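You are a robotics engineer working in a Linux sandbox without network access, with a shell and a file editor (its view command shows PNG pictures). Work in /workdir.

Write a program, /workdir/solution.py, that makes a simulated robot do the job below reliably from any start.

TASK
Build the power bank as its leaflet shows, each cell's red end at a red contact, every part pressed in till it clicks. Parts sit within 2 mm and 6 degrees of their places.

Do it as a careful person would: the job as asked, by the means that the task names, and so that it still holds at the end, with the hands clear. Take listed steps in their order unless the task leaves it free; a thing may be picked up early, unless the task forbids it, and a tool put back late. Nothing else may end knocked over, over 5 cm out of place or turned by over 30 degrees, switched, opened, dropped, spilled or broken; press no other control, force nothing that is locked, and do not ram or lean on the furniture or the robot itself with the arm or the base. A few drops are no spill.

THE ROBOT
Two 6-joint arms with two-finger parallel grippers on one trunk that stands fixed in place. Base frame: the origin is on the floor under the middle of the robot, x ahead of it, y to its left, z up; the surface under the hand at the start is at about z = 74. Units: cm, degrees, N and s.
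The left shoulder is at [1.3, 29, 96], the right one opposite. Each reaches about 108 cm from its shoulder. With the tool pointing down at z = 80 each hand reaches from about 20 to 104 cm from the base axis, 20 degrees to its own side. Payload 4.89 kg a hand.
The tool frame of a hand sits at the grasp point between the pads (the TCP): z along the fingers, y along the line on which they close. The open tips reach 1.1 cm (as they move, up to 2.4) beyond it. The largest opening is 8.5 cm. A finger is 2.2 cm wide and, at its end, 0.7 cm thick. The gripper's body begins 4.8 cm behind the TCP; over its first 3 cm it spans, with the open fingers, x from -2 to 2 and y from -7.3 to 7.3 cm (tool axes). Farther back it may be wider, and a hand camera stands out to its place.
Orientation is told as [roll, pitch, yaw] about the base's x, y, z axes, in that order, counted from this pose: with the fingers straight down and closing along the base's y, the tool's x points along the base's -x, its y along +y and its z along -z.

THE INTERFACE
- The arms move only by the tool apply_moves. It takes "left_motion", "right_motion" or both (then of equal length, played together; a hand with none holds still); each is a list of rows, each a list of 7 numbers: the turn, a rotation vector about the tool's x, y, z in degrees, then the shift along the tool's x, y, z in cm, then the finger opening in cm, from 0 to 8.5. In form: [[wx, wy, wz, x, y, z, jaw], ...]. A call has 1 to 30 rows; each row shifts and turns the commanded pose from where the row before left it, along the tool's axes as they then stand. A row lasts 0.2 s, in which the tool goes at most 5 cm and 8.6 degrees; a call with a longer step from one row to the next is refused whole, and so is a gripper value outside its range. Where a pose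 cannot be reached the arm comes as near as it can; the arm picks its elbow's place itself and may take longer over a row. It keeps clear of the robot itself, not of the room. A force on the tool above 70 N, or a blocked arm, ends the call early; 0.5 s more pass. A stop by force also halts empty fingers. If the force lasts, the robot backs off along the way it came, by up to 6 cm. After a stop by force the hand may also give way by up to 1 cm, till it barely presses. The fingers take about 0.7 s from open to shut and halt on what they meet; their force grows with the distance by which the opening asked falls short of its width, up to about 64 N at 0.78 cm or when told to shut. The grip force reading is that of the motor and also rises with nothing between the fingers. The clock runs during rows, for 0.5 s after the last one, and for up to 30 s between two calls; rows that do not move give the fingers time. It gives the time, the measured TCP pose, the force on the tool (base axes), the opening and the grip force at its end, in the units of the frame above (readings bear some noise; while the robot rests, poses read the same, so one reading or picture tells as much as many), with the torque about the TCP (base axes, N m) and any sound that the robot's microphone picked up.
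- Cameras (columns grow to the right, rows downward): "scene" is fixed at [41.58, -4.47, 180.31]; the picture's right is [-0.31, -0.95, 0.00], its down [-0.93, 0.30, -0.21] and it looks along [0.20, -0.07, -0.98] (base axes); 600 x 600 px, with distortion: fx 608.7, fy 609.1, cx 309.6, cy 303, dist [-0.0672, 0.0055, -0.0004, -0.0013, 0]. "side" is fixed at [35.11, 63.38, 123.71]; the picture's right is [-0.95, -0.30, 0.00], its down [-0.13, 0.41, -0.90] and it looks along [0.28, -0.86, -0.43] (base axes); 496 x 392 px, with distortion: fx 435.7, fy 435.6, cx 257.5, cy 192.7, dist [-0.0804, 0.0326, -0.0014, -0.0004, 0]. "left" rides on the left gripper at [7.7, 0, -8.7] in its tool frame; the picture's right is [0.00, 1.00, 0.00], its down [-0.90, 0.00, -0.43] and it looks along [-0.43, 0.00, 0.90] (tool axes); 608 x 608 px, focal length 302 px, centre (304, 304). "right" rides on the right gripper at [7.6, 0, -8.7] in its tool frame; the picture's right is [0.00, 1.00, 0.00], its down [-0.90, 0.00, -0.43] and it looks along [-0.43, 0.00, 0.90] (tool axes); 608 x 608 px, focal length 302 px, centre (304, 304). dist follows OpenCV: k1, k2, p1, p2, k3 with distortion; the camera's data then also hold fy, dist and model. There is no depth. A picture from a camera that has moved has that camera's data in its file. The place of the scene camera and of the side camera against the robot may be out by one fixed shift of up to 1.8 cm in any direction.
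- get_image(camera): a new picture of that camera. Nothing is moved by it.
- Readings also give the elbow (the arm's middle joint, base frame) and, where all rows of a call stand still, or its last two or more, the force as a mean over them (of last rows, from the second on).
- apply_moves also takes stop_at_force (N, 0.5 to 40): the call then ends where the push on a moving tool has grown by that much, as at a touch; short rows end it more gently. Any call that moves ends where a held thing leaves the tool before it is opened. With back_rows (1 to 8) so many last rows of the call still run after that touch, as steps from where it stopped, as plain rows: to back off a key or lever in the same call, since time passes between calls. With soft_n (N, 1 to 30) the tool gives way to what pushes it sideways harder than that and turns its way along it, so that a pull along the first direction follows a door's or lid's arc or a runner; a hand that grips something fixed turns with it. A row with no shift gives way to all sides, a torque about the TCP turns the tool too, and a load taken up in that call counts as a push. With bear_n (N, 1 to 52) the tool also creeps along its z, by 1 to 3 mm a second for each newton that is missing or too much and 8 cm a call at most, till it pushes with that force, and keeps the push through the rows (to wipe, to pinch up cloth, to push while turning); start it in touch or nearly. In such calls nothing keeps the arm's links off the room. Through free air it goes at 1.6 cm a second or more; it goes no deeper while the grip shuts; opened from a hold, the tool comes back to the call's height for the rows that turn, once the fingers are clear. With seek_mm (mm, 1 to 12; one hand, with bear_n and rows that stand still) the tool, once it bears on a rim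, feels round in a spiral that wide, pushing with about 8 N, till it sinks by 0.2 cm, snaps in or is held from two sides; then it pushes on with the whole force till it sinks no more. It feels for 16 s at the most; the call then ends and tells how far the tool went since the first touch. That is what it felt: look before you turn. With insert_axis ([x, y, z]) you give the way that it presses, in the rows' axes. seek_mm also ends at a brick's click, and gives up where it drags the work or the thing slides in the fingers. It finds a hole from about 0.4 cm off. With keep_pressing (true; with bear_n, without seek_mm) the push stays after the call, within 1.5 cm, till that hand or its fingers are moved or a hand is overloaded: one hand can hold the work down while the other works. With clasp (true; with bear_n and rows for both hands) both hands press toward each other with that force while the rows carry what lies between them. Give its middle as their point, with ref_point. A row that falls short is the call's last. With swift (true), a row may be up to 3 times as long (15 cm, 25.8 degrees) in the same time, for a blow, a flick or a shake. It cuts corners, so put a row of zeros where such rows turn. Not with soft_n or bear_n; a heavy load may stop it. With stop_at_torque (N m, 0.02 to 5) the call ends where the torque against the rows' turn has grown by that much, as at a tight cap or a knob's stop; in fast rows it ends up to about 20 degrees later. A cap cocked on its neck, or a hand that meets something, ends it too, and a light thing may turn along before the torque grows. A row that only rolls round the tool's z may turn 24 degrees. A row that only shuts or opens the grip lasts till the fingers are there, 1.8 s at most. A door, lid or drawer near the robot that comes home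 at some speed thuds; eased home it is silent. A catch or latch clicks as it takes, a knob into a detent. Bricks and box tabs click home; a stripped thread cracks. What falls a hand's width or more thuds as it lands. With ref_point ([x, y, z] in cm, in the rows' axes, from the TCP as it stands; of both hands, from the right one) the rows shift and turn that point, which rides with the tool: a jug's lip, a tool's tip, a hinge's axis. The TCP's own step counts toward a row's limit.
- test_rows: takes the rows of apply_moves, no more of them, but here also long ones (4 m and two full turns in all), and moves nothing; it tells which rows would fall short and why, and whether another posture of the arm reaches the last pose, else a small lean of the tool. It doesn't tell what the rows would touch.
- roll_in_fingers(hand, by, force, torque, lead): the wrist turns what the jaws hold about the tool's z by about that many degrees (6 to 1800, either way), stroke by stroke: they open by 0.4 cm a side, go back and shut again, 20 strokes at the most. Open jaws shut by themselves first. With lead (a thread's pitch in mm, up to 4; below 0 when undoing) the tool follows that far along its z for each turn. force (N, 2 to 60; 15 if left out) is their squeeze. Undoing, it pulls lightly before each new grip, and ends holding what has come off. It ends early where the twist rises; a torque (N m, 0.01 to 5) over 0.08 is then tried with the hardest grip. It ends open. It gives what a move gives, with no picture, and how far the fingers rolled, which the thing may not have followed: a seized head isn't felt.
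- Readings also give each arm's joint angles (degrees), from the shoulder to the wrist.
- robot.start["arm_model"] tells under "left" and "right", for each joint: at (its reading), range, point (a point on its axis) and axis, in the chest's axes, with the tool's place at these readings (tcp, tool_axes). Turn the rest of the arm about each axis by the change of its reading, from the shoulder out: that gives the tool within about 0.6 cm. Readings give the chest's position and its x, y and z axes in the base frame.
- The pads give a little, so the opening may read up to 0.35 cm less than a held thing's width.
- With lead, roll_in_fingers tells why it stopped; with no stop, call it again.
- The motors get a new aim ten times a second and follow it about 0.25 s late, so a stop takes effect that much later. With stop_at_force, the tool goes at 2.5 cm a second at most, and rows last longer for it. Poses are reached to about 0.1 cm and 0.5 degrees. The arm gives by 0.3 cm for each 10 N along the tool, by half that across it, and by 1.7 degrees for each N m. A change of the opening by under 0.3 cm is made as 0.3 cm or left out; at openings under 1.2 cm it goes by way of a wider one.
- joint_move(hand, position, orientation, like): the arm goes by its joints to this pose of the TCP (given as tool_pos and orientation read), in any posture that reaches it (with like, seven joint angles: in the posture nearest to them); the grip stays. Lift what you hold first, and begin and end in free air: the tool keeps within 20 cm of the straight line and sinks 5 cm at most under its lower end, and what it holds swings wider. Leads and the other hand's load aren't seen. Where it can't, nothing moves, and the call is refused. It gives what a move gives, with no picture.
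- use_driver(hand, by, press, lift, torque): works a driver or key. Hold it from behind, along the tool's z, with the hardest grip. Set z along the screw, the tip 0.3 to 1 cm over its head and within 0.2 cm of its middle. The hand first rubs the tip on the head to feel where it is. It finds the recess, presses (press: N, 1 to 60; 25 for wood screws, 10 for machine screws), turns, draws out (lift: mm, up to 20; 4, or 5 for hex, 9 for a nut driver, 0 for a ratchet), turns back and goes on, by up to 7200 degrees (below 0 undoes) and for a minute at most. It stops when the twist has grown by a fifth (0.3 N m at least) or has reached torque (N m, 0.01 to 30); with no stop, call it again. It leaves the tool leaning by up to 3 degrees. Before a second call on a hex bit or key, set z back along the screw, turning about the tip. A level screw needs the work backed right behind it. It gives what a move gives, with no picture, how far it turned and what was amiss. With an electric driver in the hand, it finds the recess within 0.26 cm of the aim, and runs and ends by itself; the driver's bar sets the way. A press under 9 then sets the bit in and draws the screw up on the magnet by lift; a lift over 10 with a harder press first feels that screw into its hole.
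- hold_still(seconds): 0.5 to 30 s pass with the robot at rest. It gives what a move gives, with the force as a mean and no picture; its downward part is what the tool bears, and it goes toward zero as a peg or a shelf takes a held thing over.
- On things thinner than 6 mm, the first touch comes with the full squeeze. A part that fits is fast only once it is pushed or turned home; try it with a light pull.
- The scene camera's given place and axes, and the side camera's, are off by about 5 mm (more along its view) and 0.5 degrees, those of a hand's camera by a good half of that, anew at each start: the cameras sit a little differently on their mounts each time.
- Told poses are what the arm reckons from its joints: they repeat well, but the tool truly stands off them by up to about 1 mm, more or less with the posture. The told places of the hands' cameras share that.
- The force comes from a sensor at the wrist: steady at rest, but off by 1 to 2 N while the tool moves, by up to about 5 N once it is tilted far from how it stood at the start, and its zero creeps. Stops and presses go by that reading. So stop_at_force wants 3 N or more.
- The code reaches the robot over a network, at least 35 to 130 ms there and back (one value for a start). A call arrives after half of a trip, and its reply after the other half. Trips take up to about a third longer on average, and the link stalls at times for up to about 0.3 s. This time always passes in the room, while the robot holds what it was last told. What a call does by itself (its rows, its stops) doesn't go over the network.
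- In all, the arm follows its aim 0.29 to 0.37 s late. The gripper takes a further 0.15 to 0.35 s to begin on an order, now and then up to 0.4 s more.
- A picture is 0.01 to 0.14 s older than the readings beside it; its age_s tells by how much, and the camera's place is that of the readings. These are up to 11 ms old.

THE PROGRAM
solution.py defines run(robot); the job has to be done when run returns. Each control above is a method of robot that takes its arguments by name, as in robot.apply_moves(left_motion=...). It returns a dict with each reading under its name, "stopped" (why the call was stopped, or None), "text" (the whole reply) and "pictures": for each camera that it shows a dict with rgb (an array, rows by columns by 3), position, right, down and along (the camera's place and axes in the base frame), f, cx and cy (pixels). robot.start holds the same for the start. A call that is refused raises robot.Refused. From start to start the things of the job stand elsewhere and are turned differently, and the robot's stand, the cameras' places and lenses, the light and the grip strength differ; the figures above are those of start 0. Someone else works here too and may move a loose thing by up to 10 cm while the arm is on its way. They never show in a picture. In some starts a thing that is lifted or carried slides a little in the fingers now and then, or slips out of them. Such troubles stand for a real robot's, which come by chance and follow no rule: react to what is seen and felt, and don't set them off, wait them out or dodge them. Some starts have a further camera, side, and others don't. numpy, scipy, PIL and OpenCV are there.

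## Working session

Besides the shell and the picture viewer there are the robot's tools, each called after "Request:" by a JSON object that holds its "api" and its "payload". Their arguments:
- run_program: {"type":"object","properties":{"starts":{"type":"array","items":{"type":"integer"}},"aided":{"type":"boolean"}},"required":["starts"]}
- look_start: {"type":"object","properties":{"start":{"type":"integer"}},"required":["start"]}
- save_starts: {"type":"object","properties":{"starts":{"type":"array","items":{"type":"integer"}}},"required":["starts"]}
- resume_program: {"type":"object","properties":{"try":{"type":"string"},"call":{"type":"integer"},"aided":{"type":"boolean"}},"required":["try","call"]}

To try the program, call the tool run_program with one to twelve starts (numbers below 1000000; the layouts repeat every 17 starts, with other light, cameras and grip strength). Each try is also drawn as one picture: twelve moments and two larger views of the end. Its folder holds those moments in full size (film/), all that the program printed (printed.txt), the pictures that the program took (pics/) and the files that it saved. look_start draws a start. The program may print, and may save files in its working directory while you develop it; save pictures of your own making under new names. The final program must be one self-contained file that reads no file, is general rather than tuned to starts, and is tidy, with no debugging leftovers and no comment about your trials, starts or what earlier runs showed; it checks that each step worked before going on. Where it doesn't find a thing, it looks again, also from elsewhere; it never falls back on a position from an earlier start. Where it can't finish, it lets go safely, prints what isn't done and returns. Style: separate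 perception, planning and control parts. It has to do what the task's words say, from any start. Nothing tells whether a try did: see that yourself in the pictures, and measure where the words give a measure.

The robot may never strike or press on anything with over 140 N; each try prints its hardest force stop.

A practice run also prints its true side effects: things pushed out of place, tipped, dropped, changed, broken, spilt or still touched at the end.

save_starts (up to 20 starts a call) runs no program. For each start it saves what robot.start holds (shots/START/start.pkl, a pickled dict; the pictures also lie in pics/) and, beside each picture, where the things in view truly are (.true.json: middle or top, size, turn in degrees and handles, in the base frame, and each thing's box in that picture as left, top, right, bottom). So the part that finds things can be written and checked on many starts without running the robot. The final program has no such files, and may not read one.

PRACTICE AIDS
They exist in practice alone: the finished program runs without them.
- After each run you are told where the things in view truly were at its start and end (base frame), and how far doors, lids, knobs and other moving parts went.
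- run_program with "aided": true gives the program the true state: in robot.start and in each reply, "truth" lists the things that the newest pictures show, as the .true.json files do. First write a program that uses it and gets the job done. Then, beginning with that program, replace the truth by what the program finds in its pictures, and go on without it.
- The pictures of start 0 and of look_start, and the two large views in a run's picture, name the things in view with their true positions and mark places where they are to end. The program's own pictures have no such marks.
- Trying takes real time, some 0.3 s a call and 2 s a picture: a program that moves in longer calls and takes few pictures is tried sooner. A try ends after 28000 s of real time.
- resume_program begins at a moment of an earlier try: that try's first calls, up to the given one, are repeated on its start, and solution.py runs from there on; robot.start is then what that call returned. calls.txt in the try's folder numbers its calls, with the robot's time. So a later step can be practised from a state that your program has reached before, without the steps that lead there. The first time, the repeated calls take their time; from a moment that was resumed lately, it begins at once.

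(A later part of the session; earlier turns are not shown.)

```bash
cd /workdir; sed -n 338,405p dev/p4_control.py; cat dev/hook.py; cat mk.py
```

```text
            arm.let_go(1.0)
            raise Setback(f"the bank comes up with the {part.name}")
        self.tried.pop()

    def draw_from_wall(self, part):
        """Pulls a part that lies too near the wall for any grasp out into the open."""
        scene, arm = self.scene, self.arms[0]
        self.use(arm)
        rough = scene.loose[part][0]
        plan = plan_drag(arm.reach, part, rough)
        if not plan:
            scene.revise(part, rough)
            return
        arm.jaw = 8
        arm.travel(raised(plan[1], 12), self.headroom + 2)
        pose, (support,) = follow(part, rough, [arm.look()], FLAT, shift=1.5, turn=6)
        plan = plan_drag(arm.reach, part, pose)
        if support < 0.4 or not plan:
            scene.revise(part, rough)
            return
        arm.jaw, hook, drawn = plan
        arm.move(raised(hook, 4))
        arm.move(hook, stop_at_force=10)
        arm.move(drawn, stride=0.7)
        arm.move(frame(y=-1, z=6) @ drawn)
        scene.revise(part, rough, frame(y=apart(hook, drawn) - 1) @ pose)

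    def measure_load(self, view):
        """Measures where the held part sits between the fingers."""
        arm = self.arm
        if arm.load is not PANE:
            pose, (support,) = follow(arm.load, view.hand @ arm.grip, [view], HELD, shift=0.6, turn=0)
            if support < 0.4:
                self.scene.stray = pose
                raise Setback(f"the {arm.load.name} is not where it was in the fingers")
            arm.grip = inverse(view.hand) @ pose
            view.load = [(pose, arm.load.box(0.15))]

    # ------------------------------------------------------------ getting back a stray part

    def retrieve(self, part, seat):
        """Takes the stray part for its seat, or else lays it down more handily; tells whether it lies in a seat."""
        scene = self.scene
        if self.arm.load:
            self.lay_aside(0)
        pose, views = self.examine(part)
        scene.stray = pose
        if pose is None:
            return False
        step = scene.seat_under(part, pose)
        if step and self.presses % 2 == 0:
            self.step = step
            return True
        self.presses += self.presses % 2

        def doubt(hand, opening):
            tips = carry(hand, lattice(np.linspace(-1, 1, 5), np.outer((-1, 1), opening / 2 + np.array([0.1, 0.6])).ravel(),
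                                       -fingertip(opening)))
            low = tips[:, 2].min() < scene.room.table + 1.5
            tips[:, 2] = scene.room.table + 0.3
            repeats = sum(apart(hand, old) < 0.6 and abs(hand[:3, 1] @ old[:3, 1]) > 0.95 for old in self.tried)
            return 4 * repeats + (10 * clutter(views, tips) if low else 0)

        relief = scene.relief()
        if not (self.take_as_it_lies(part, pose, seat, relief, doubt) or part is FUSE and self.hand_over(pose, relief, doubt)
                or self.turn_over(part, pose, relief, doubt)):
            if scene.room.by_the_wall(pose):
                scene.stray = None


# ---- dev hooks
import pickle as _pk, base64 as _b64
_L=open('log.txt','w',buffering=1);_S={'n':0,'t':0,'truth':None,'quiet':0,'q':[]}
_NM={'white bottom shell':'white bottom','grey middle shell':'grey middle','cell':'lithium','torch module':'torch','control board':'control','fuse':'fuse','display':'charge','top cover':'top cover','window pane':'pane','power button':'button'}
def _f(T): return f'({T[0,3]:.2f},{T[1,3]:.2f},{T[2,3]:.2f}) y{yaw_of(T):.1f} p{pitch_of(T):.1f} r{roll_of(T):.1f}'
def _log(*a): print(f"[{_S['n']}]",*a,file=_L)
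def _true(part,pose,truth):
    c=[t for t in truth or [] if _NM[part.name.split(',')[0]] in t['name']]
    if not c: return ''
    mid=carry(pose,(0,0,(part.top+part.bottom)/2 if 'shell' not in part.name else (0.75 if 'white' in part.name else 1.19)))
    t=min(c,key=lambda t:np.linalg.norm(t['centre']-mid));k=len(part.turns)
    return f"err {np.round(mid-t['centre'],2)} {wrapped((yaw_of(pose)-t['yaw'])*k)/k:.1f} tilt {t['tilt']}"
class _Cap(Exception): pass
class _R:
    def __init__(s,r): s.r=r;s.start=r.start;s.Refused=r.Refused
    def __getattr__(s,k):
        def f(**a):
            drop=False
            if _S['n']>globals().get('CAP',1150)+_S.get('n0',0): raise _Cap()
            if k=='apply_moves' and _S.get('drop') is not None and _S['b'].arm.load and _S['b'].arm.side+'_motion' in a:
                arm=_S['b'].arm;key=arm.side+'_motion';rows=a[key];n=int(_S['drop']);_S['drop']-=len(rows)+2
                if n<len(rows):
                    n=max(n,0);a[key]=[r[:6]+[r[6] if i<n else min(8.5,arm.gap+0.9)] for i,r in enumerate(rows[:n+2])]+[[0]*6+[min(8.5,arm.gap+0.9)]]*(len(rows)<29);drop=True;_S['drop']=None;_log('INJECT',arm.load.name)
            d=getattr(s.r,k)(**a)
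            if drop: d['stopped']='the held thing left the tool (injected)'
            _S['n']+=1;_S['t']=d.get('time',_S['t'])
            if k=='get_image':
                _S['truth']=d.get('truth');_S['pic']=d['pictures'][a['camera']]
                if d.get('heard'): _log('heard',d['heard'])
            else:
                h='left' if 'left_motion' in a else 'right';rows=a.get(h+'_motion',[]);w=d[h+'_gripper_width']
                _log(h[0],len(rows),d[h+'_tool_pos'],d[h+'_orientation'],f"tip {d[h+'_tool_pos'][2]-fingertip(w)-74:.2f} F",d[h+'_force'],'w',w,d[h+'_grip_force'],d.get('heard',''),d['stopped'] or '',*[x for x in d['text'].split('\n') if 'short' in x or 'reach' in x][:1])
            return d
        return f
_look=Arm.look
def _look2(s):
    v=_look(s);pic=_S['pic'];v.truth=_S['truth'];v.n=_S['n']
    _pk.dump(dict(hand=v.hand,side=s.side,white=s.eye.white,corr=s.eye.correction,opening=s.gap+0.25 if s.load else s.opening,png=cv2.imencode('.png',pic['rgb'][...,::-1])[1].tobytes(),cam={k:x for k,x in pic.items() if k!='rgb'},truth=v.truth,load=s.load and s.load.name,grip=s.grip),open(f'v{v.n}.pkl','wb'));return v
Arm.look=_look2
_measure=measure
def measure(part,sightings,prior,spread,mount_spread=None):
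    pose,sup=_measure(part,sightings,prior,spread,mount_spread);v=sightings[-1][0]
    if not _S['quiet']:
        _log('   fit',part.name,[x[0].n for x in sightings],_f(pose),np.round(sup,2),_true(part,pose,v.truth),'inhand '+_f(inverse(v.hand)@pose) if spread is HELD else '')
        if mount_spread is not None: _log('   cal',np.round(untwist(v.eye.correction),3))
    return pose,sup
_sight=sight
def sight(view,part,*a,**k):
    _S['quiet']+=1;r=_sight(view,part,*a,**k);_S['quiet']-=1
    _log('   sight',part.name,view.n,' | '.join(f'{q:.2f} {_f(p)[:-12]}' for q,p in r[:4])) if not _S['q'] else 0;return r
_survey=Builder.survey
def _survey2(b):
    _S['q']=1;_survey(b);_S['q']=0;W=b.scene.wanted();_log('survey wall',b.scene.room.wall,*[p.name[:7]+' '+' '.join(f'({x[0,3]:.0f},{x[1,3]:.0f})' for x in v[:W[p]]) for p,v in b.scene.loose.items()]);_pk.dump(b.scene.room.__dict__,open('room.pkl','wb'))
Builder.survey=_survey2
def _state(b):
    return dict(n=_S['n'],room=dict(b.scene.room.__dict__,bare=np.packbits(b.scene.room.bare)),loose={p.name:v for p,v in b.scene.loose.items()},bank=b.scene.bank,done=[LEAFLET.index(x) for x in b.scene.done],arm=b.arm.side,
                arms=[(a.eye.white,a.eye.correction,a.aim,a.jaw,a.reach.shoulder) for a in b.arms])
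_persist=Builder.persist
def _persist2(b,action,*a):
    _S['b']=b;k=LEAFLET.index(b.step) if action.__name__=='fit' else action.__name__
    if isinstance(k,int):
        _pk.dump(_state(b),open(f'state{k}.pkl','wb'))
        if k>=STOP: raise Setback('dev stop')
    _S['k']=k;_S['left']=_S.get('inject',lambda k:0)(k)
    _log('=====',k,b.step.part.name if isinstance(k,int) else '',f"t={_S['t']}")
    return _persist(b,action,*a)
Builder.persist=_persist2
_S['inject']=globals().get('INJECT',lambda k:0)
_take=Builder.take
def _take2(b,part,seat):
    _S['b']=b;_S['drop']=None;_take(b,part,seat)
    if _S.get('left') and b.arm.load:
        _S['left']-=1;_S['drop']=np.random.default_rng(int(abs(b.arm.pose[0,3])*1e4)).uniform(-4,24)
Builder.take=_take2
_setin=Builder.set_in
def _setin2(b,*a): _S['drop']=None;_setin(b,*a)
Builder.set_in=_setin2
_find=Scene.find
def _find2(sc,part,views,near,radius):
    import time;t=time.time();_S['quiet']+=1;r=_find(sc,part,views,near,radius);_S['quiet']-=1
    tr=[x for v in views for x in v.truth or []]
    _pk.dump(dict(state=_state(_S['b']),stray=sc.stray,part=part.name,views=[v.n for v in views],near=near,radius=radius,res=r),open(f'find{views[-1].n}.pkl','wb'))
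    _log('   FIND',part.name,[v.n for v in views],f'{time.time()-t:.0f}s',' | '.join(f'{q:.2f} {np.round(part.middle(p),1)} t{tilt_of(p):.0f} {_true(part,p,tr)}' for q,p in r[:3]));return r
Scene.find=_find2
_seize=Arm.seize
def _seize2(s,part,pose,hand,width,grazes,doubt=0.4):
    _log('   SEIZE',part.name,_f(hand),f'w{width:.2f} grazes {grazes} doubt {doubt}');return _seize(s,part,pose,hand,width,grazes,doubt)
Arm.seize=_seize2
_aside=Builder.lay_aside
def _aside2(b,lean): _log('   ASIDE lean',lean);_aside(b,lean)
Builder.lay_aside=_aside2
def print(*a,**k):
    import builtins
    if 'file' in k: return builtins.print(*a,**k)
    _log('PRINT',*a)
    if not str(a[0]).startswith('Setback'): builtins.print(f"[{_S['n']}]",*[str(x)[:100] for x in a])
if STATE:
    _st=_pk.loads(_b64.b64decode(STATE));_init=Builder.__init__
    def _init2(b,robot):
        robot.start.setdefault('arm_model',{s:{'point':[x[4]-robot.start['chest position']]} for s,x in zip(('right','left'),_st['arms'])})
        _init(b,robot);_S['n']=_S['n0']=_st['n'];r=b.scene.room;sh=r.bare.shape;r.__dict__.update(_st['room']);r.bare=np.unpackbits(r.bare)[:sh[0]*sh[1]].reshape(sh)>0
        P={s.part.name:s.part for s in LEAFLET};b.scene.loose={P[n]:v for n,v in _st['loose'].items() if n in P};b.scene.bank=_st['bank'];b.scene.done=LEAFLET[:_st['done']] if isinstance(_st['done'],int) else [LEAFLET[k] for k in _st['done']];_S['b']=b;b.surveys=1
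        for a,x in zip(b.arms,_st['arms']):
            a.eye.white,a.eye.correction,a.aim,a.jaw=x[:4]
            if a.side==_st['arm']: b.arm=a
    def _build(b):
        if 'EXP' in globals(): return EXP(b)
        while len(b.scene.done)<len(LEAFLET): b.begin(next(s for s in LEAFLET if s not in b.scene.done));b.persist(b.fit)
    Builder.__init__=_init2;Builder.build=_build
_run=run
def run(robot):
    try: _run(_R(robot))
    except _Cap: print('dev cap')
"""mk.py final | mk.py dev [stop] [state.pkl] [extra.py]"""
import sys,base64,pickle
s=''.join(open(f'/workdir/dev/{n}.py').read() for n in ('p1_model','p2_perception','p3_planning','p4_control'))
a=sys.argv[1:]
if a[0]=='dev':
    st=[x for x in a if x.endswith('.pkl')]
    s+=f"\nSTOP={a[1] if len(a)>1 else 99}\nSTATE={base64.b64encode(open(st[0],'rb').read()) if st else None!r}\n"
    for x in a:
        if x.endswith('.py'): s+=open(x).read()
    s+=open('/workdir/dev/hook.py').read()
    if st: print('resume call',pickle.load(open(st[0],'rb'))['n'])
compile(s,'s','exec');open('/workdir/solution.py','w').write(s)
```

```bash
cd /workdir; cat dev/p3_planning.py
```

```text
# ===================================================================== Planning

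LOOSE_TOP = 2.5     # no loose part stands higher above the table


def distance_to(solids, points):
    """How near the points come to the solids."""
    nearest = np.inf
    for pose, box in solids:
        local = carry(inverse(pose), points)
        nearest = min(nearest, np.linalg.norm(local - np.clip(local, *box), axis=-1).min())
    return nearest


@lru_cache(maxsize=256)
def hand_points(opening):
    """Points on the underside of the fingers, the gripper and its camera."""
    boxes = [*hand_blocks(opening), block((-10, -2.4), (-2.5, 2.5), (6.5, 12)), block((-3.8, 3.8), (-3, 3), (7.8, 18)),
             block((-5, 5), (-5, 5), (18, 30))]
    return np.concatenate([lattice(np.linspace(low[0], high[0], 8), np.linspace(low[1], high[1], 4), low[2])
                           for low, high in boxes])


class Relief:
    """How high the known things stand, as a map of the table."""
    CORNER, GRAIN, SIZE = np.array([10, -90]), 0.1, np.array([1000, 1500])

    def __init__(self, solids, table):
        self.heights = np.full(self.SIZE[::-1], table, np.float32)
        for corners in sorted((carry(pose, lattice(*box.T)) for pose, box in solids), key=lambda at: at[:, 2].max()):
            cv2.fillConvexPoly(self.heights, cv2.convexHull(self.cells(corners)), corners[:, 2].max())

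    def cells(self, points):
        return np.int32(np.clip(np.rint((points[:, :2] - self.CORNER) / self.GRAIN), 0, self.SIZE - 1))

    def clearance(self, points):
        x, y = self.cells(points).T
        return np.min(points[:, 2] - self.heights[y, x])

    def leeway(self, hand, opening, width):
        """How far a hand that closes from this opening to this width could still sink."""
        return min(self.clearance(carry(hand, hand_points(round(gap, 1)))) for gap in (opening, width))

    def crowds(self, hand, opening):
        """Whether something stands right beside the open fingers."""
        return self.clearance(carry(hand, hand_points(round(opening + 0.6, 1)) * [1.25, 1, 1])) < -0.25


class Scene:
    """What is built so far and where the other parts are believed to be."""

    def __init__(self):
        self.room = Room(TABLE)
        self.loose = {}             # for each kind of part its likely poses, the surest first
        self.bank = None            # the pose of the bottom shell, once it lies on the building site
        self.done = []
        self.stray = None           # where the part in work is, unless it is at its first place or held for its seat

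    def wanted(self):
        parts = [step.part for step in LEAFLET if step not in self.done]
        return Counter(parts if self.bank is not None else [WHITE, *parts])

    def seat(self, step):
        return self.bank @ step.seat

    def height(self):
        return max([WHITE.top] + [step.seat[2, 3] + step.part.top for step in self.done])

    def layer(self):
        """The topmost shell, its pose in the bank and the steps that are done in it."""
        part, seat, steps = WHITE, np.eye(4), []
        for step in self.done:
            part, seat, steps = (step.part, step.seat, []) if step.part in (GREY, COVER) else (part, seat, [*steps, step])
        return part, seat, steps

    def host(self):
        """The topmost shell as it looks now, and its pose in the bank."""
        part, seat, steps = self.layer()
        cells = np.array([step.seat[:3, 3] - seat[:3, 3] for step in steps if step.part is CELL])
        return replace(filled(part, cells), rests=(seat[2, 3],)), seat

    def bank_solids(self, grow=0.0):
        if self.bank is None:
            return []
        return [(self.bank, replace(WHITE, top=self.height()).box(grow))]

    def built_solids(self):
        """The walls of the topmost shell and what is seated in it."""
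        if self.bank is None:
            return []
        host, place = self.host()
        inside = [(self.seat(step), step.part.box()) for step in self.layer()[2] if step.part is not CELL]
        return [(self.bank @ place, wall) for wall in host.walls or [host.box()]] + inside

    def loose_parts(self, but=None):
        wanted = self.wanted()
        others = wanted - Counter([] if self.stray is None else list(wanted)[:1])
        return [(part, pose) for part, poses in self.loose.items() for pose in poses[:others[part]] if pose is not but]

    def loose_solids(self, but=None):
        return [(pose, part.box()) for part, pose in self.loose_parts(but)]

    def relief(self, but=None):
        built = [(pose, box + [[-0.05, -0.05, 0], [0.05, 0.05, 0.12]]) for pose, box in self.built_solids()]
        return Relief(self.loose_solids(but) + built, self.room.table)

    def colours(self):
        """Where the known things show their colours, as (colour, points)."""
        things = self.loose_parts() + [(step.part, self.seat(step)) for step in self.layer()[2]]
        known = [(colour, carry(pose, 1.08 * part.skin.points[part.skin.colours == colour]))
                 for part, pose in things if part.skin for colour in set(part.skin.colours)]
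        if self.bank is not None:
            known += [("white", carry(self.bank, lattice(*WHITE.box(0.2).T)))]
        if self.layer()[0] is COVER:
            known += [("shaded", carry(self.bank, oblong(PORT_X, WINDOW_Y, 1.5, 1.3, self.height())))]
        return known

    def lies(self, part):
        """The heights and tilts at which a fallen part is looked for right side up."""
        table, top = self.room.table, self.height()
        if part in (CELL, FUSE, BUTTON):
            return []
        if part.skin:
            return [frame(z=table + level) for level in np.arange(0.15, top + 0.5, 0.8)]
        tilts = [frame(roll=roll) for roll in range(-56, 57, 14)] + [frame(pitch=pitch) for pitch in (-12, -6, 6, 12)]
        return [frame(z=table + top), *(raised(tilt, table - carry(tilt, lattice(*part.box().T))[:, 2].min()) for tilt in tilts)]

    def find(self, part, views, near, radius):
        return find_fallen(part, views, near, radius, self.room, self.lies(part), self.colours(), self.built_solids())

    def seat_under(self, part, pose):
        """The open step in whose seat a part lies ready to be pressed, or None."""
        steps = [step for step in LEAFLET if step not in self.done and step.part is part and self.bank is not None]
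        for step, turn in product(steps, part.turns):
            offset = inverse(self.seat(step)) @ pose @ frame(yaw=turn)
            if (step.seat[2, 3] == steps[0].seat[2, 3] and np.all(np.abs(offset[:3, 3]) < [0.2, 0.35, step.release + 0.1])
                    and abs(yaw_of(offset)) < 16 / max(1, part.half[0]) and tilt_of(offset) < (CELL_SLANT if part is CELL else 10)):
                return step
        return None

    def revise(self, part, old, *new):
        """Puts new knowledge of a loose part in place of the old."""
        self.loose[part] = [*new, *(pose for pose in self.loose.get(part, [])
                                    if pose is not old and all(apart(pose, other) > 1.2 for other in new))]

    def clearings(self, part, around, but=None):
        """Bare places for a part near a point, lengthwise across the robot's front, the best first."""
        room, others = self.room, self.loose_solids(but) + self.bank_solids()
        length, width = np.maximum(part.half, 2.5)
        footprint = lattice(np.linspace(-length, length, 13), (-width, 0, width), 0.5)
        surround = lattice(np.linspace(-length - 1.7, length + 1.7, 15), np.linspace(-width - 2.4, width + 2.4, 7), 0.5)

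        def merit(site):
            points = carry(site, surround)
            bare = room.bare[np.searchsorted(room.XS, points[:, 0]), np.searchsorted(room.YS, points[:, 1])]
            free = min(distance_to(others, carry(site, footprint)), 4.5)
            return 3 * free + 20 * bare.mean() - 0.25 * np.linalg.norm(site[:2, 3] - around)

        sites = [frame(around[0] + x, around[1] + y, room.table, -90) for x in range(-8, 13) for y in range(-12, 15, 2)]
        return sorted(sites, key=merit, reverse=True)


class Reach:
    """What one arm can reach in the room, from the lengths of its links."""
    SPAN, SIDE_STEP, WRIST, HAND, GIRTH = 80.5, 13.4, 10.0, 24.2, 7.5

    def __init__(self, start, side, room):
        self.shoulder = np.add(start["chest position"], start["arm_model"][side]["point"][0])
        self.inward, self.room = 1 if side == "right" else -1, room
        self.park = frame(74, self.shoulder[1] + 4 * self.inward, room.table + 36)

    def heading(self, hand):
        x, y, _ = carry(hand, (0, 0, self.HAND)) - self.shoulder
        return np.degrees(np.arctan2(y, x) - self.inward * np.arcsin(min(1, self.SIDE_STEP / np.hypot(x, y))))

    def wound(self, hand):
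        """The hand's yaw as the wrist comes to it without passing its stop."""
        heading = self.heading(hand)
        return heading + wrapped(yaw_of(hand) - heading)

    def allows(self, hand, points=hand_points(5)):
        """Whether the hand can be at this pose, with the arm and these points of it clear of the room."""
        across = frame(yaw=self.heading(hand))[:3, 1]
        outward = np.cross(across, hand[:3, 2])
        outward /= np.linalg.norm(outward)
        wrist = carry(hand, (0, 0, self.HAND)) - self.WRIST * outward - self.inward * self.SIDE_STEP * across
        points = carry(hand, points)
        return (np.linalg.norm(wrist - self.shoulder) < self.SPAN and outward @ hand[:3, 0] > np.cos(np.radians(163))
                and min(wrist[1] - self.GIRTH, points[:, 1].min() - 0.3) > self.room.wall
                and wrist[2] - self.GIRTH > self.room.table + LOOSE_TOP + 2
                and not self.room.behind_leaflet(points, 0.5).any())

    def between(self, start, goal, stride=4.5, sweep=8.0):
        """Poses along the straight way, near enough together for one row each."""
        first, last = (np.r_[pose[:3, 3], self.wound(pose), pitch_of(pose), roll_of(pose)] for pose in (start, goal))
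        span = last - first
        count = int(max(np.linalg.norm(span[:3]) / stride, np.abs(span[3:]).sum() / sweep)) + 1
        return [frame(*(first + span * k / count)) for k in range(1, count + 1)]

    def route(self, start, goal, level, points):
        """Corners of a way on which these points of the hand and its load stay above a level."""
        ends = [raised(pose, max(0, level - carry(pose, points)[:, 2].min())) for pose in (start, goal)]
        leave, arrive = (frame(0.4 * (58 - pose[0, 3]), 0.4 * (-12 - pose[1, 3]), 2) @ pose for pose in ends)
        righted = [levelled(raised(pose, 2)) for pose in (leave, arrive)]
        for middle in ([], [leave], [arrive], [leave, arrive], righted):
            corners = [ends[0], *middle, ends[1]]
            poses = [pose for pair in zip(corners, corners[1:]) for pose in self.between(*pair)]
            if all(self.allows(pose, points) for pose in poses[1:-1]):
                break
        return [*corners, goal]


# ---------------------------------------------------------------- grasps for seating

@dataclass(eq=False)
class Grasp:
    pose: np.ndarray            # the part's pose, under the turn in which it will be seated
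    hand: np.ndarray            # the hand's pose relative to the part
    opening: float
    cost: float
    grazes: bool                # the fingertips come down to what the part lies on


def holds_on(part):
    """Poses of the hand relative to a part with which it can be seated, as (cost, pose), the plainest first."""
    shifts = (0, -2, 2, -4, 4) if part.half[0] > 5 else (0,)
    holds = []
    for flip, shift, pitch in product((0, 180), shifts, (0,) if part is CELL else (0, -12, 12, -24, 24)):
        drop = 1.1 * np.sin(np.radians(abs(pitch)))
        level = max(part.tip_level, min(part.bottom + 0.25, part.tip_level) + drop)
        if level < part.top - 0.15:
            hand = frame(part.grip_shift + shift, 0, level, flip, pitch) @ frame(z=fingertip(part.width))
            holds.append((flip / 300 + abs(shift) / 2 + abs(pitch) / 5, hand))
    return sorted(holds, key=lambda hold: hold[0])


def plan_grasp(reach, now, part, pose, seat, relief, doubt=lambda hand, opening: 0):
    """The best grasp on a part with which this arm can also bring it to its seat, or None.

    `doubt` gives further costs for a pose of the hand.
    """
    best = None
    for cost, hand in holds_on(part):
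        if best and cost > best.cost:
            break
        if not reach.allows(seat @ hand):
            continue
        for turn, margin in product(part.turns, (part.margin, 0.7)):
            turned, opening = pose @ frame(yaw=turn), part.width + margin
            place = turned @ hand
            leeway = relief.leeway(place, opening, part.width)
            if leeway > -0.2 and all(reach.allows(raised(place, lift), hand_points(opening)) for lift in (0, 6)):
                winding = sum(abs(reach.wound(place) - reach.wound(other)) for other in (now, seat @ hand))
                crossing = max(0, reach.inward * place[1, 3] - 12)
                total = (cost + winding / 500 + 2 * relief.crowds(place, opening) + 5 * max(0, -leeway) + crossing / 4
                         + part.margin - margin + doubt(place, opening))
                if not best or total < best.cost:
                    best = Grasp(turned, hand, opening, total, leeway < 0.1)
    return best


def plan_drag(reach, part, pose):
    """How to hook a part that lies along the wall and draw it out: (opening, first pose, last pose) or None."""
    opening = float(np.clip(2 * part.half[0] - 2, 0, 8))
    facing = levelled(pose) @ frame(yaw=90 if pose[0, 0] < 0 else -90)
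    way = next((way for way in range(2, 18) if reach.allows(frame(*pose[:3, 3] + (0, way, 3)))), None)
    for (flip, pitch), shift in product(((0, -27), (0, -32), (180, 45), (180, 52)), (0, -0.35, 0.35)):
        lean = np.radians(abs(pitch))
        behind = part.half[1] + 0.3 + 1.1 * np.cos(lean) + (part.top - part.bottom) * np.tan(lean)
        tips = facing @ frame(behind, shift * opening, part.bottom + 0.25 + 1.1 * np.sin(lean), flip, pitch)
        hook = tips @ frame(z=fingertip(opening))
        if way and reach.allows(hook, hand_points(opening)):
            return opening, hook, frame(y=way + 2.5) @ hook
    return None


# ---------------------------------------------------------------- righting a fallen part

@dataclass(eq=False)
class Pinch:
    hand: np.ndarray            # the hand's pose in the room
    width: float
    opening: float
    lean: float                 # the hand's pitch when it puts the part down again
    cost: float
    grazes: bool


def closings(part, pose):
    """Attitudes of a hand over a part, each with the angle between its closing line and the part's nearest axis."""
    axes = np.concatenate([(pose @ frame(yaw=turn))[:3, :3].T for turn in part.turns])
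    angles = {(round(np.degrees(np.arctan2(-x, y))), round(share * np.clip(np.degrees(np.arcsin(z)), -26, 26)))
              for x, y, z in [*axes, *-axes, *ring(1, [0])[::2]] if abs(z) < 0.9 for share in (0, 1)}
    attitudes = [frame(yaw=yaw, roll=roll) for yaw, roll in sorted(angles)]
    return [(attitude, np.degrees(np.arccos(min(1, np.abs(axes @ attitude[:3, 1]).max())))) for attitude in attitudes]


def bite(points):
    """Where fingers around x = 0 meet these points: (middle, width, level up to which they hold), or None."""
    across = points[np.abs(points[:, 0]) < 1.25, 1]
    if not len(across):
        return None
    sides = [points[(np.abs(points[:, 0]) < 0.9) & (np.abs(points[:, 1] - y) < 0.03), 2] for y in (across.min(), across.max())]
    if min(map(len, sides)) == 0:
        return None
    return (across.min() + across.max()) / 2, np.ptp(across), min((side.mean() + side.max()) / 2 for side in sides)


def best_lean(part, grip, opening):
    """The hand's pitch at which a held part is best put down to bring it nearer to upright, and the cost.

    A fuse can't stand, so it is laid flat.
    """
    leans = np.arange(-25, 66, 5)
    ups = np.c_[-np.sin(np.radians(leans)), 0 * leans, np.cos(np.radians(leans))]
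    tilt = np.degrees(np.arccos(np.clip(np.abs(ups @ grip[:3, 0]) if part is FUSE else ups @ grip[:3, 2], -1, 1)))
    fall = (carry(grip, part.surface) @ ups.T).min(0) - (hand_points(round(opening, 1)) @ ups.T).min(0)
    cost = np.minimum(tilt / 12, 4 + np.abs(tilt - 90) / 25) + 3 * np.maximum(fall + 0.1, 0) + np.abs(leans) / 60
    return leans[np.argmin(cost)], cost.min()


def pinches(part, pose, relief, doubt):
    """Ways to take hold of a part however it lies, the best first."""
    points, found = carry(pose, part.surface), []
    for (attitude, skew), pitch in product(closings(part, pose), (0, -10, -20, -30, 15, 30)):
        base = frame(*part.middle(pose)) @ attitude @ frame(pitch=pitch)
        local = carry(inverse(base), points)
        span = min(np.ptp(local[:, 0]) / 2 + 0.5, 8)
        for share, margin in product(np.linspace(-1, 1, 11), (1.4, 0.7)):
            middle, width, level = bite(local - [share * span, 0, 0]) or (0, np.inf, 0)
            if width + margin > 8.5:
                continue
            hand = base @ frame(share * span, middle, level + fingertip(width))
            leeway = relief.leeway(hand, width + margin, width)
            depth = min(leeway, 0.6)
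            if depth > 0.1:
                hand = raised(hand, -depth)
                lean, cost = best_lean(part, inverse(hand) @ pose, width)
                cost += (skew / 8 + 4 * (0.6 - depth) + share ** 2 + abs(pitch) / 25 + abs(roll_of(attitude)) / 40
                         + 1.4 - margin + relief.crowds(hand, width + margin) + doubt(hand, width + margin))
                found.append(Pinch(hand, width, width + margin, lean, cost, leeway < depth + 0.1))
    return sorted(found, key=lambda pinch: pinch.cost)


def plan_put_down(reach, part, grip, lean, sites, relief):
    """A pose of the hand, leaning so much, at which it or its load touches the table at one of these sites."""
    load = carry(grip, part.surface)
    points = np.r_[hand_points(4), load]
    for site, yaw in product(sites[:40], reach.inward * np.array([-90, 90] if part.half[0] > 5 else [-45, 0, -75, 45, 75])):
        hand = frame(yaw=yaw, pitch=lean)
        x, y, _ = site[:3, 3] - carry(hand, load).mean(0)
        hand = frame(x, y, site[2, 3] - carry(hand, points)[:, 2].min()) @ hand
        if reach.allows(hand) and relief.clearance(carry(hand, points * [1.2, 1.2, 1])) > -0.3:
            return hand
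    return None


def fuse_by_its_foot(pose):
    """The pose of a fuse that lies about flat, made quite flat, and a pose of the hand that leaves its head free."""
    heading = np.degrees(np.arctan2(-pose[1, 2], -pose[0, 2]))
    flat = frame(*carry(pose, (0, 0, 1.2)), heading, -90) @ frame(z=-1.2)
    return flat, flat @ frame(-0.15, 0, 0, 180, -90) @ frame(z=fingertip(FUSE.width))


def meeting(table, right, left):
    """The pose of a part at which both hands, posed like this relative to it, lean equally to their own sides."""
    up, across = right[:3, 2] + left[:3, 2], left[:3, 2] - right[:3, 2]
    up, across = up / np.linalg.norm(up), across / np.linalg.norm(across)
    pose = frame(57, 0, table + 9)
    pose[:3, :3] = np.cross(across, up), across, up
    return pose


# ---------------------------------------------------------------- viewpoints

def top_view(reach, part, hand, level):
    """A pose above a grasp from which the camera looks down on the part, the fingertips above this level."""
    above = raised(hand, level + 2.4 - hand[2, 3])
    forward = levelled(hand)[:3, 0]
    options = [(3, 5), (0, 6), (-4, 8)] if part.half[0] > 5 else [(7, 0), (4, 2), (0, 4), (-4, 6)]
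    poses = [frame(*(ahead * forward + [0, 0, rise])) @ above for ahead, rise in options]
    return next((pose for pose in poses if reach.allows(pose)), raised(above, 3))


def seat_views(part, bank, over, now):
    """Poses from which the camera sees the seat past a held part, given the pose right over the seat."""
    if part is CELL:
        x, y, _ = carry(inverse(bank), over[:3, 3])
        ahead = 3 * np.sign(over[:3, 0] @ bank[:3, 0]) - x
        shifts = [bank[:3, :2] @ (ahead, side - y) for side in (-6.5, 6.5)]
    elif part.half[0] > 5:
        shifts = [side * levelled(over)[:3, 1] for side in (-7.5, 7.5)]
    else:
        return [over]
    poses = sorted((frame(*shift) @ over for shift in shifts), key=lambda pose: apart(pose, now))
    return poses[:1] if part is CELL else poses


def calibration_views(shell):
    """Hand poses turned and tilted about a shell, which reveal how the camera is mounted."""
    stations = [(-4, 5, 0, 0, 0), (4, -5, 0, 18, 0), (3, 3, 45, 0, 20), (-5, 0, 90, -12, 0), (5, 0, 90, 22, 0),
                (0, -3, 135, 0, -20), (-3, -5, 180, 0, 0), (0, 5, 180, 0, 0)]
    return [shell @ frame(x, y, 1, *attitude) @ frame(4, 0, 9) for x, y, *attitude in stations]


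def survey_views(side, table, again):
    """Poses from which one hand's camera takes in its half of the table; others each time."""
    y = (-33 if side == "right" else 9) + (0, 4, -2)[again % 3]
    return [frame(x + (0, -4, 3)[again % 3], y, table + 24) for x in (52, 77)]


def search_places(table, now):
    """Places all over the table around which a lost part is looked for, the nearest first."""
    return sorted((frame(x, y, table) for x in (42, 59, 76) for y in (-36, -18, 0, 18)), key=lambda place: apart(place, now))


def views_around(reach, now, place, height):
    """Three poses, with the TCP this high above a place, from which the camera sees it from different sides."""
    spread = (height + 9) / 15
    options = [[frame(*place, yaw) @ frame(7.7 - spread * x, spread * y, height) for x, y in ((10, 0), (-1, 8), (-1, -8))]
               for yaw in (yaw_of(now), 0, -90, 90)]
    options = [[pose for pose in poses if reach.allows(pose) and pose[0, 3] > 30] for poses in options]
    return max(options, key=len)
```

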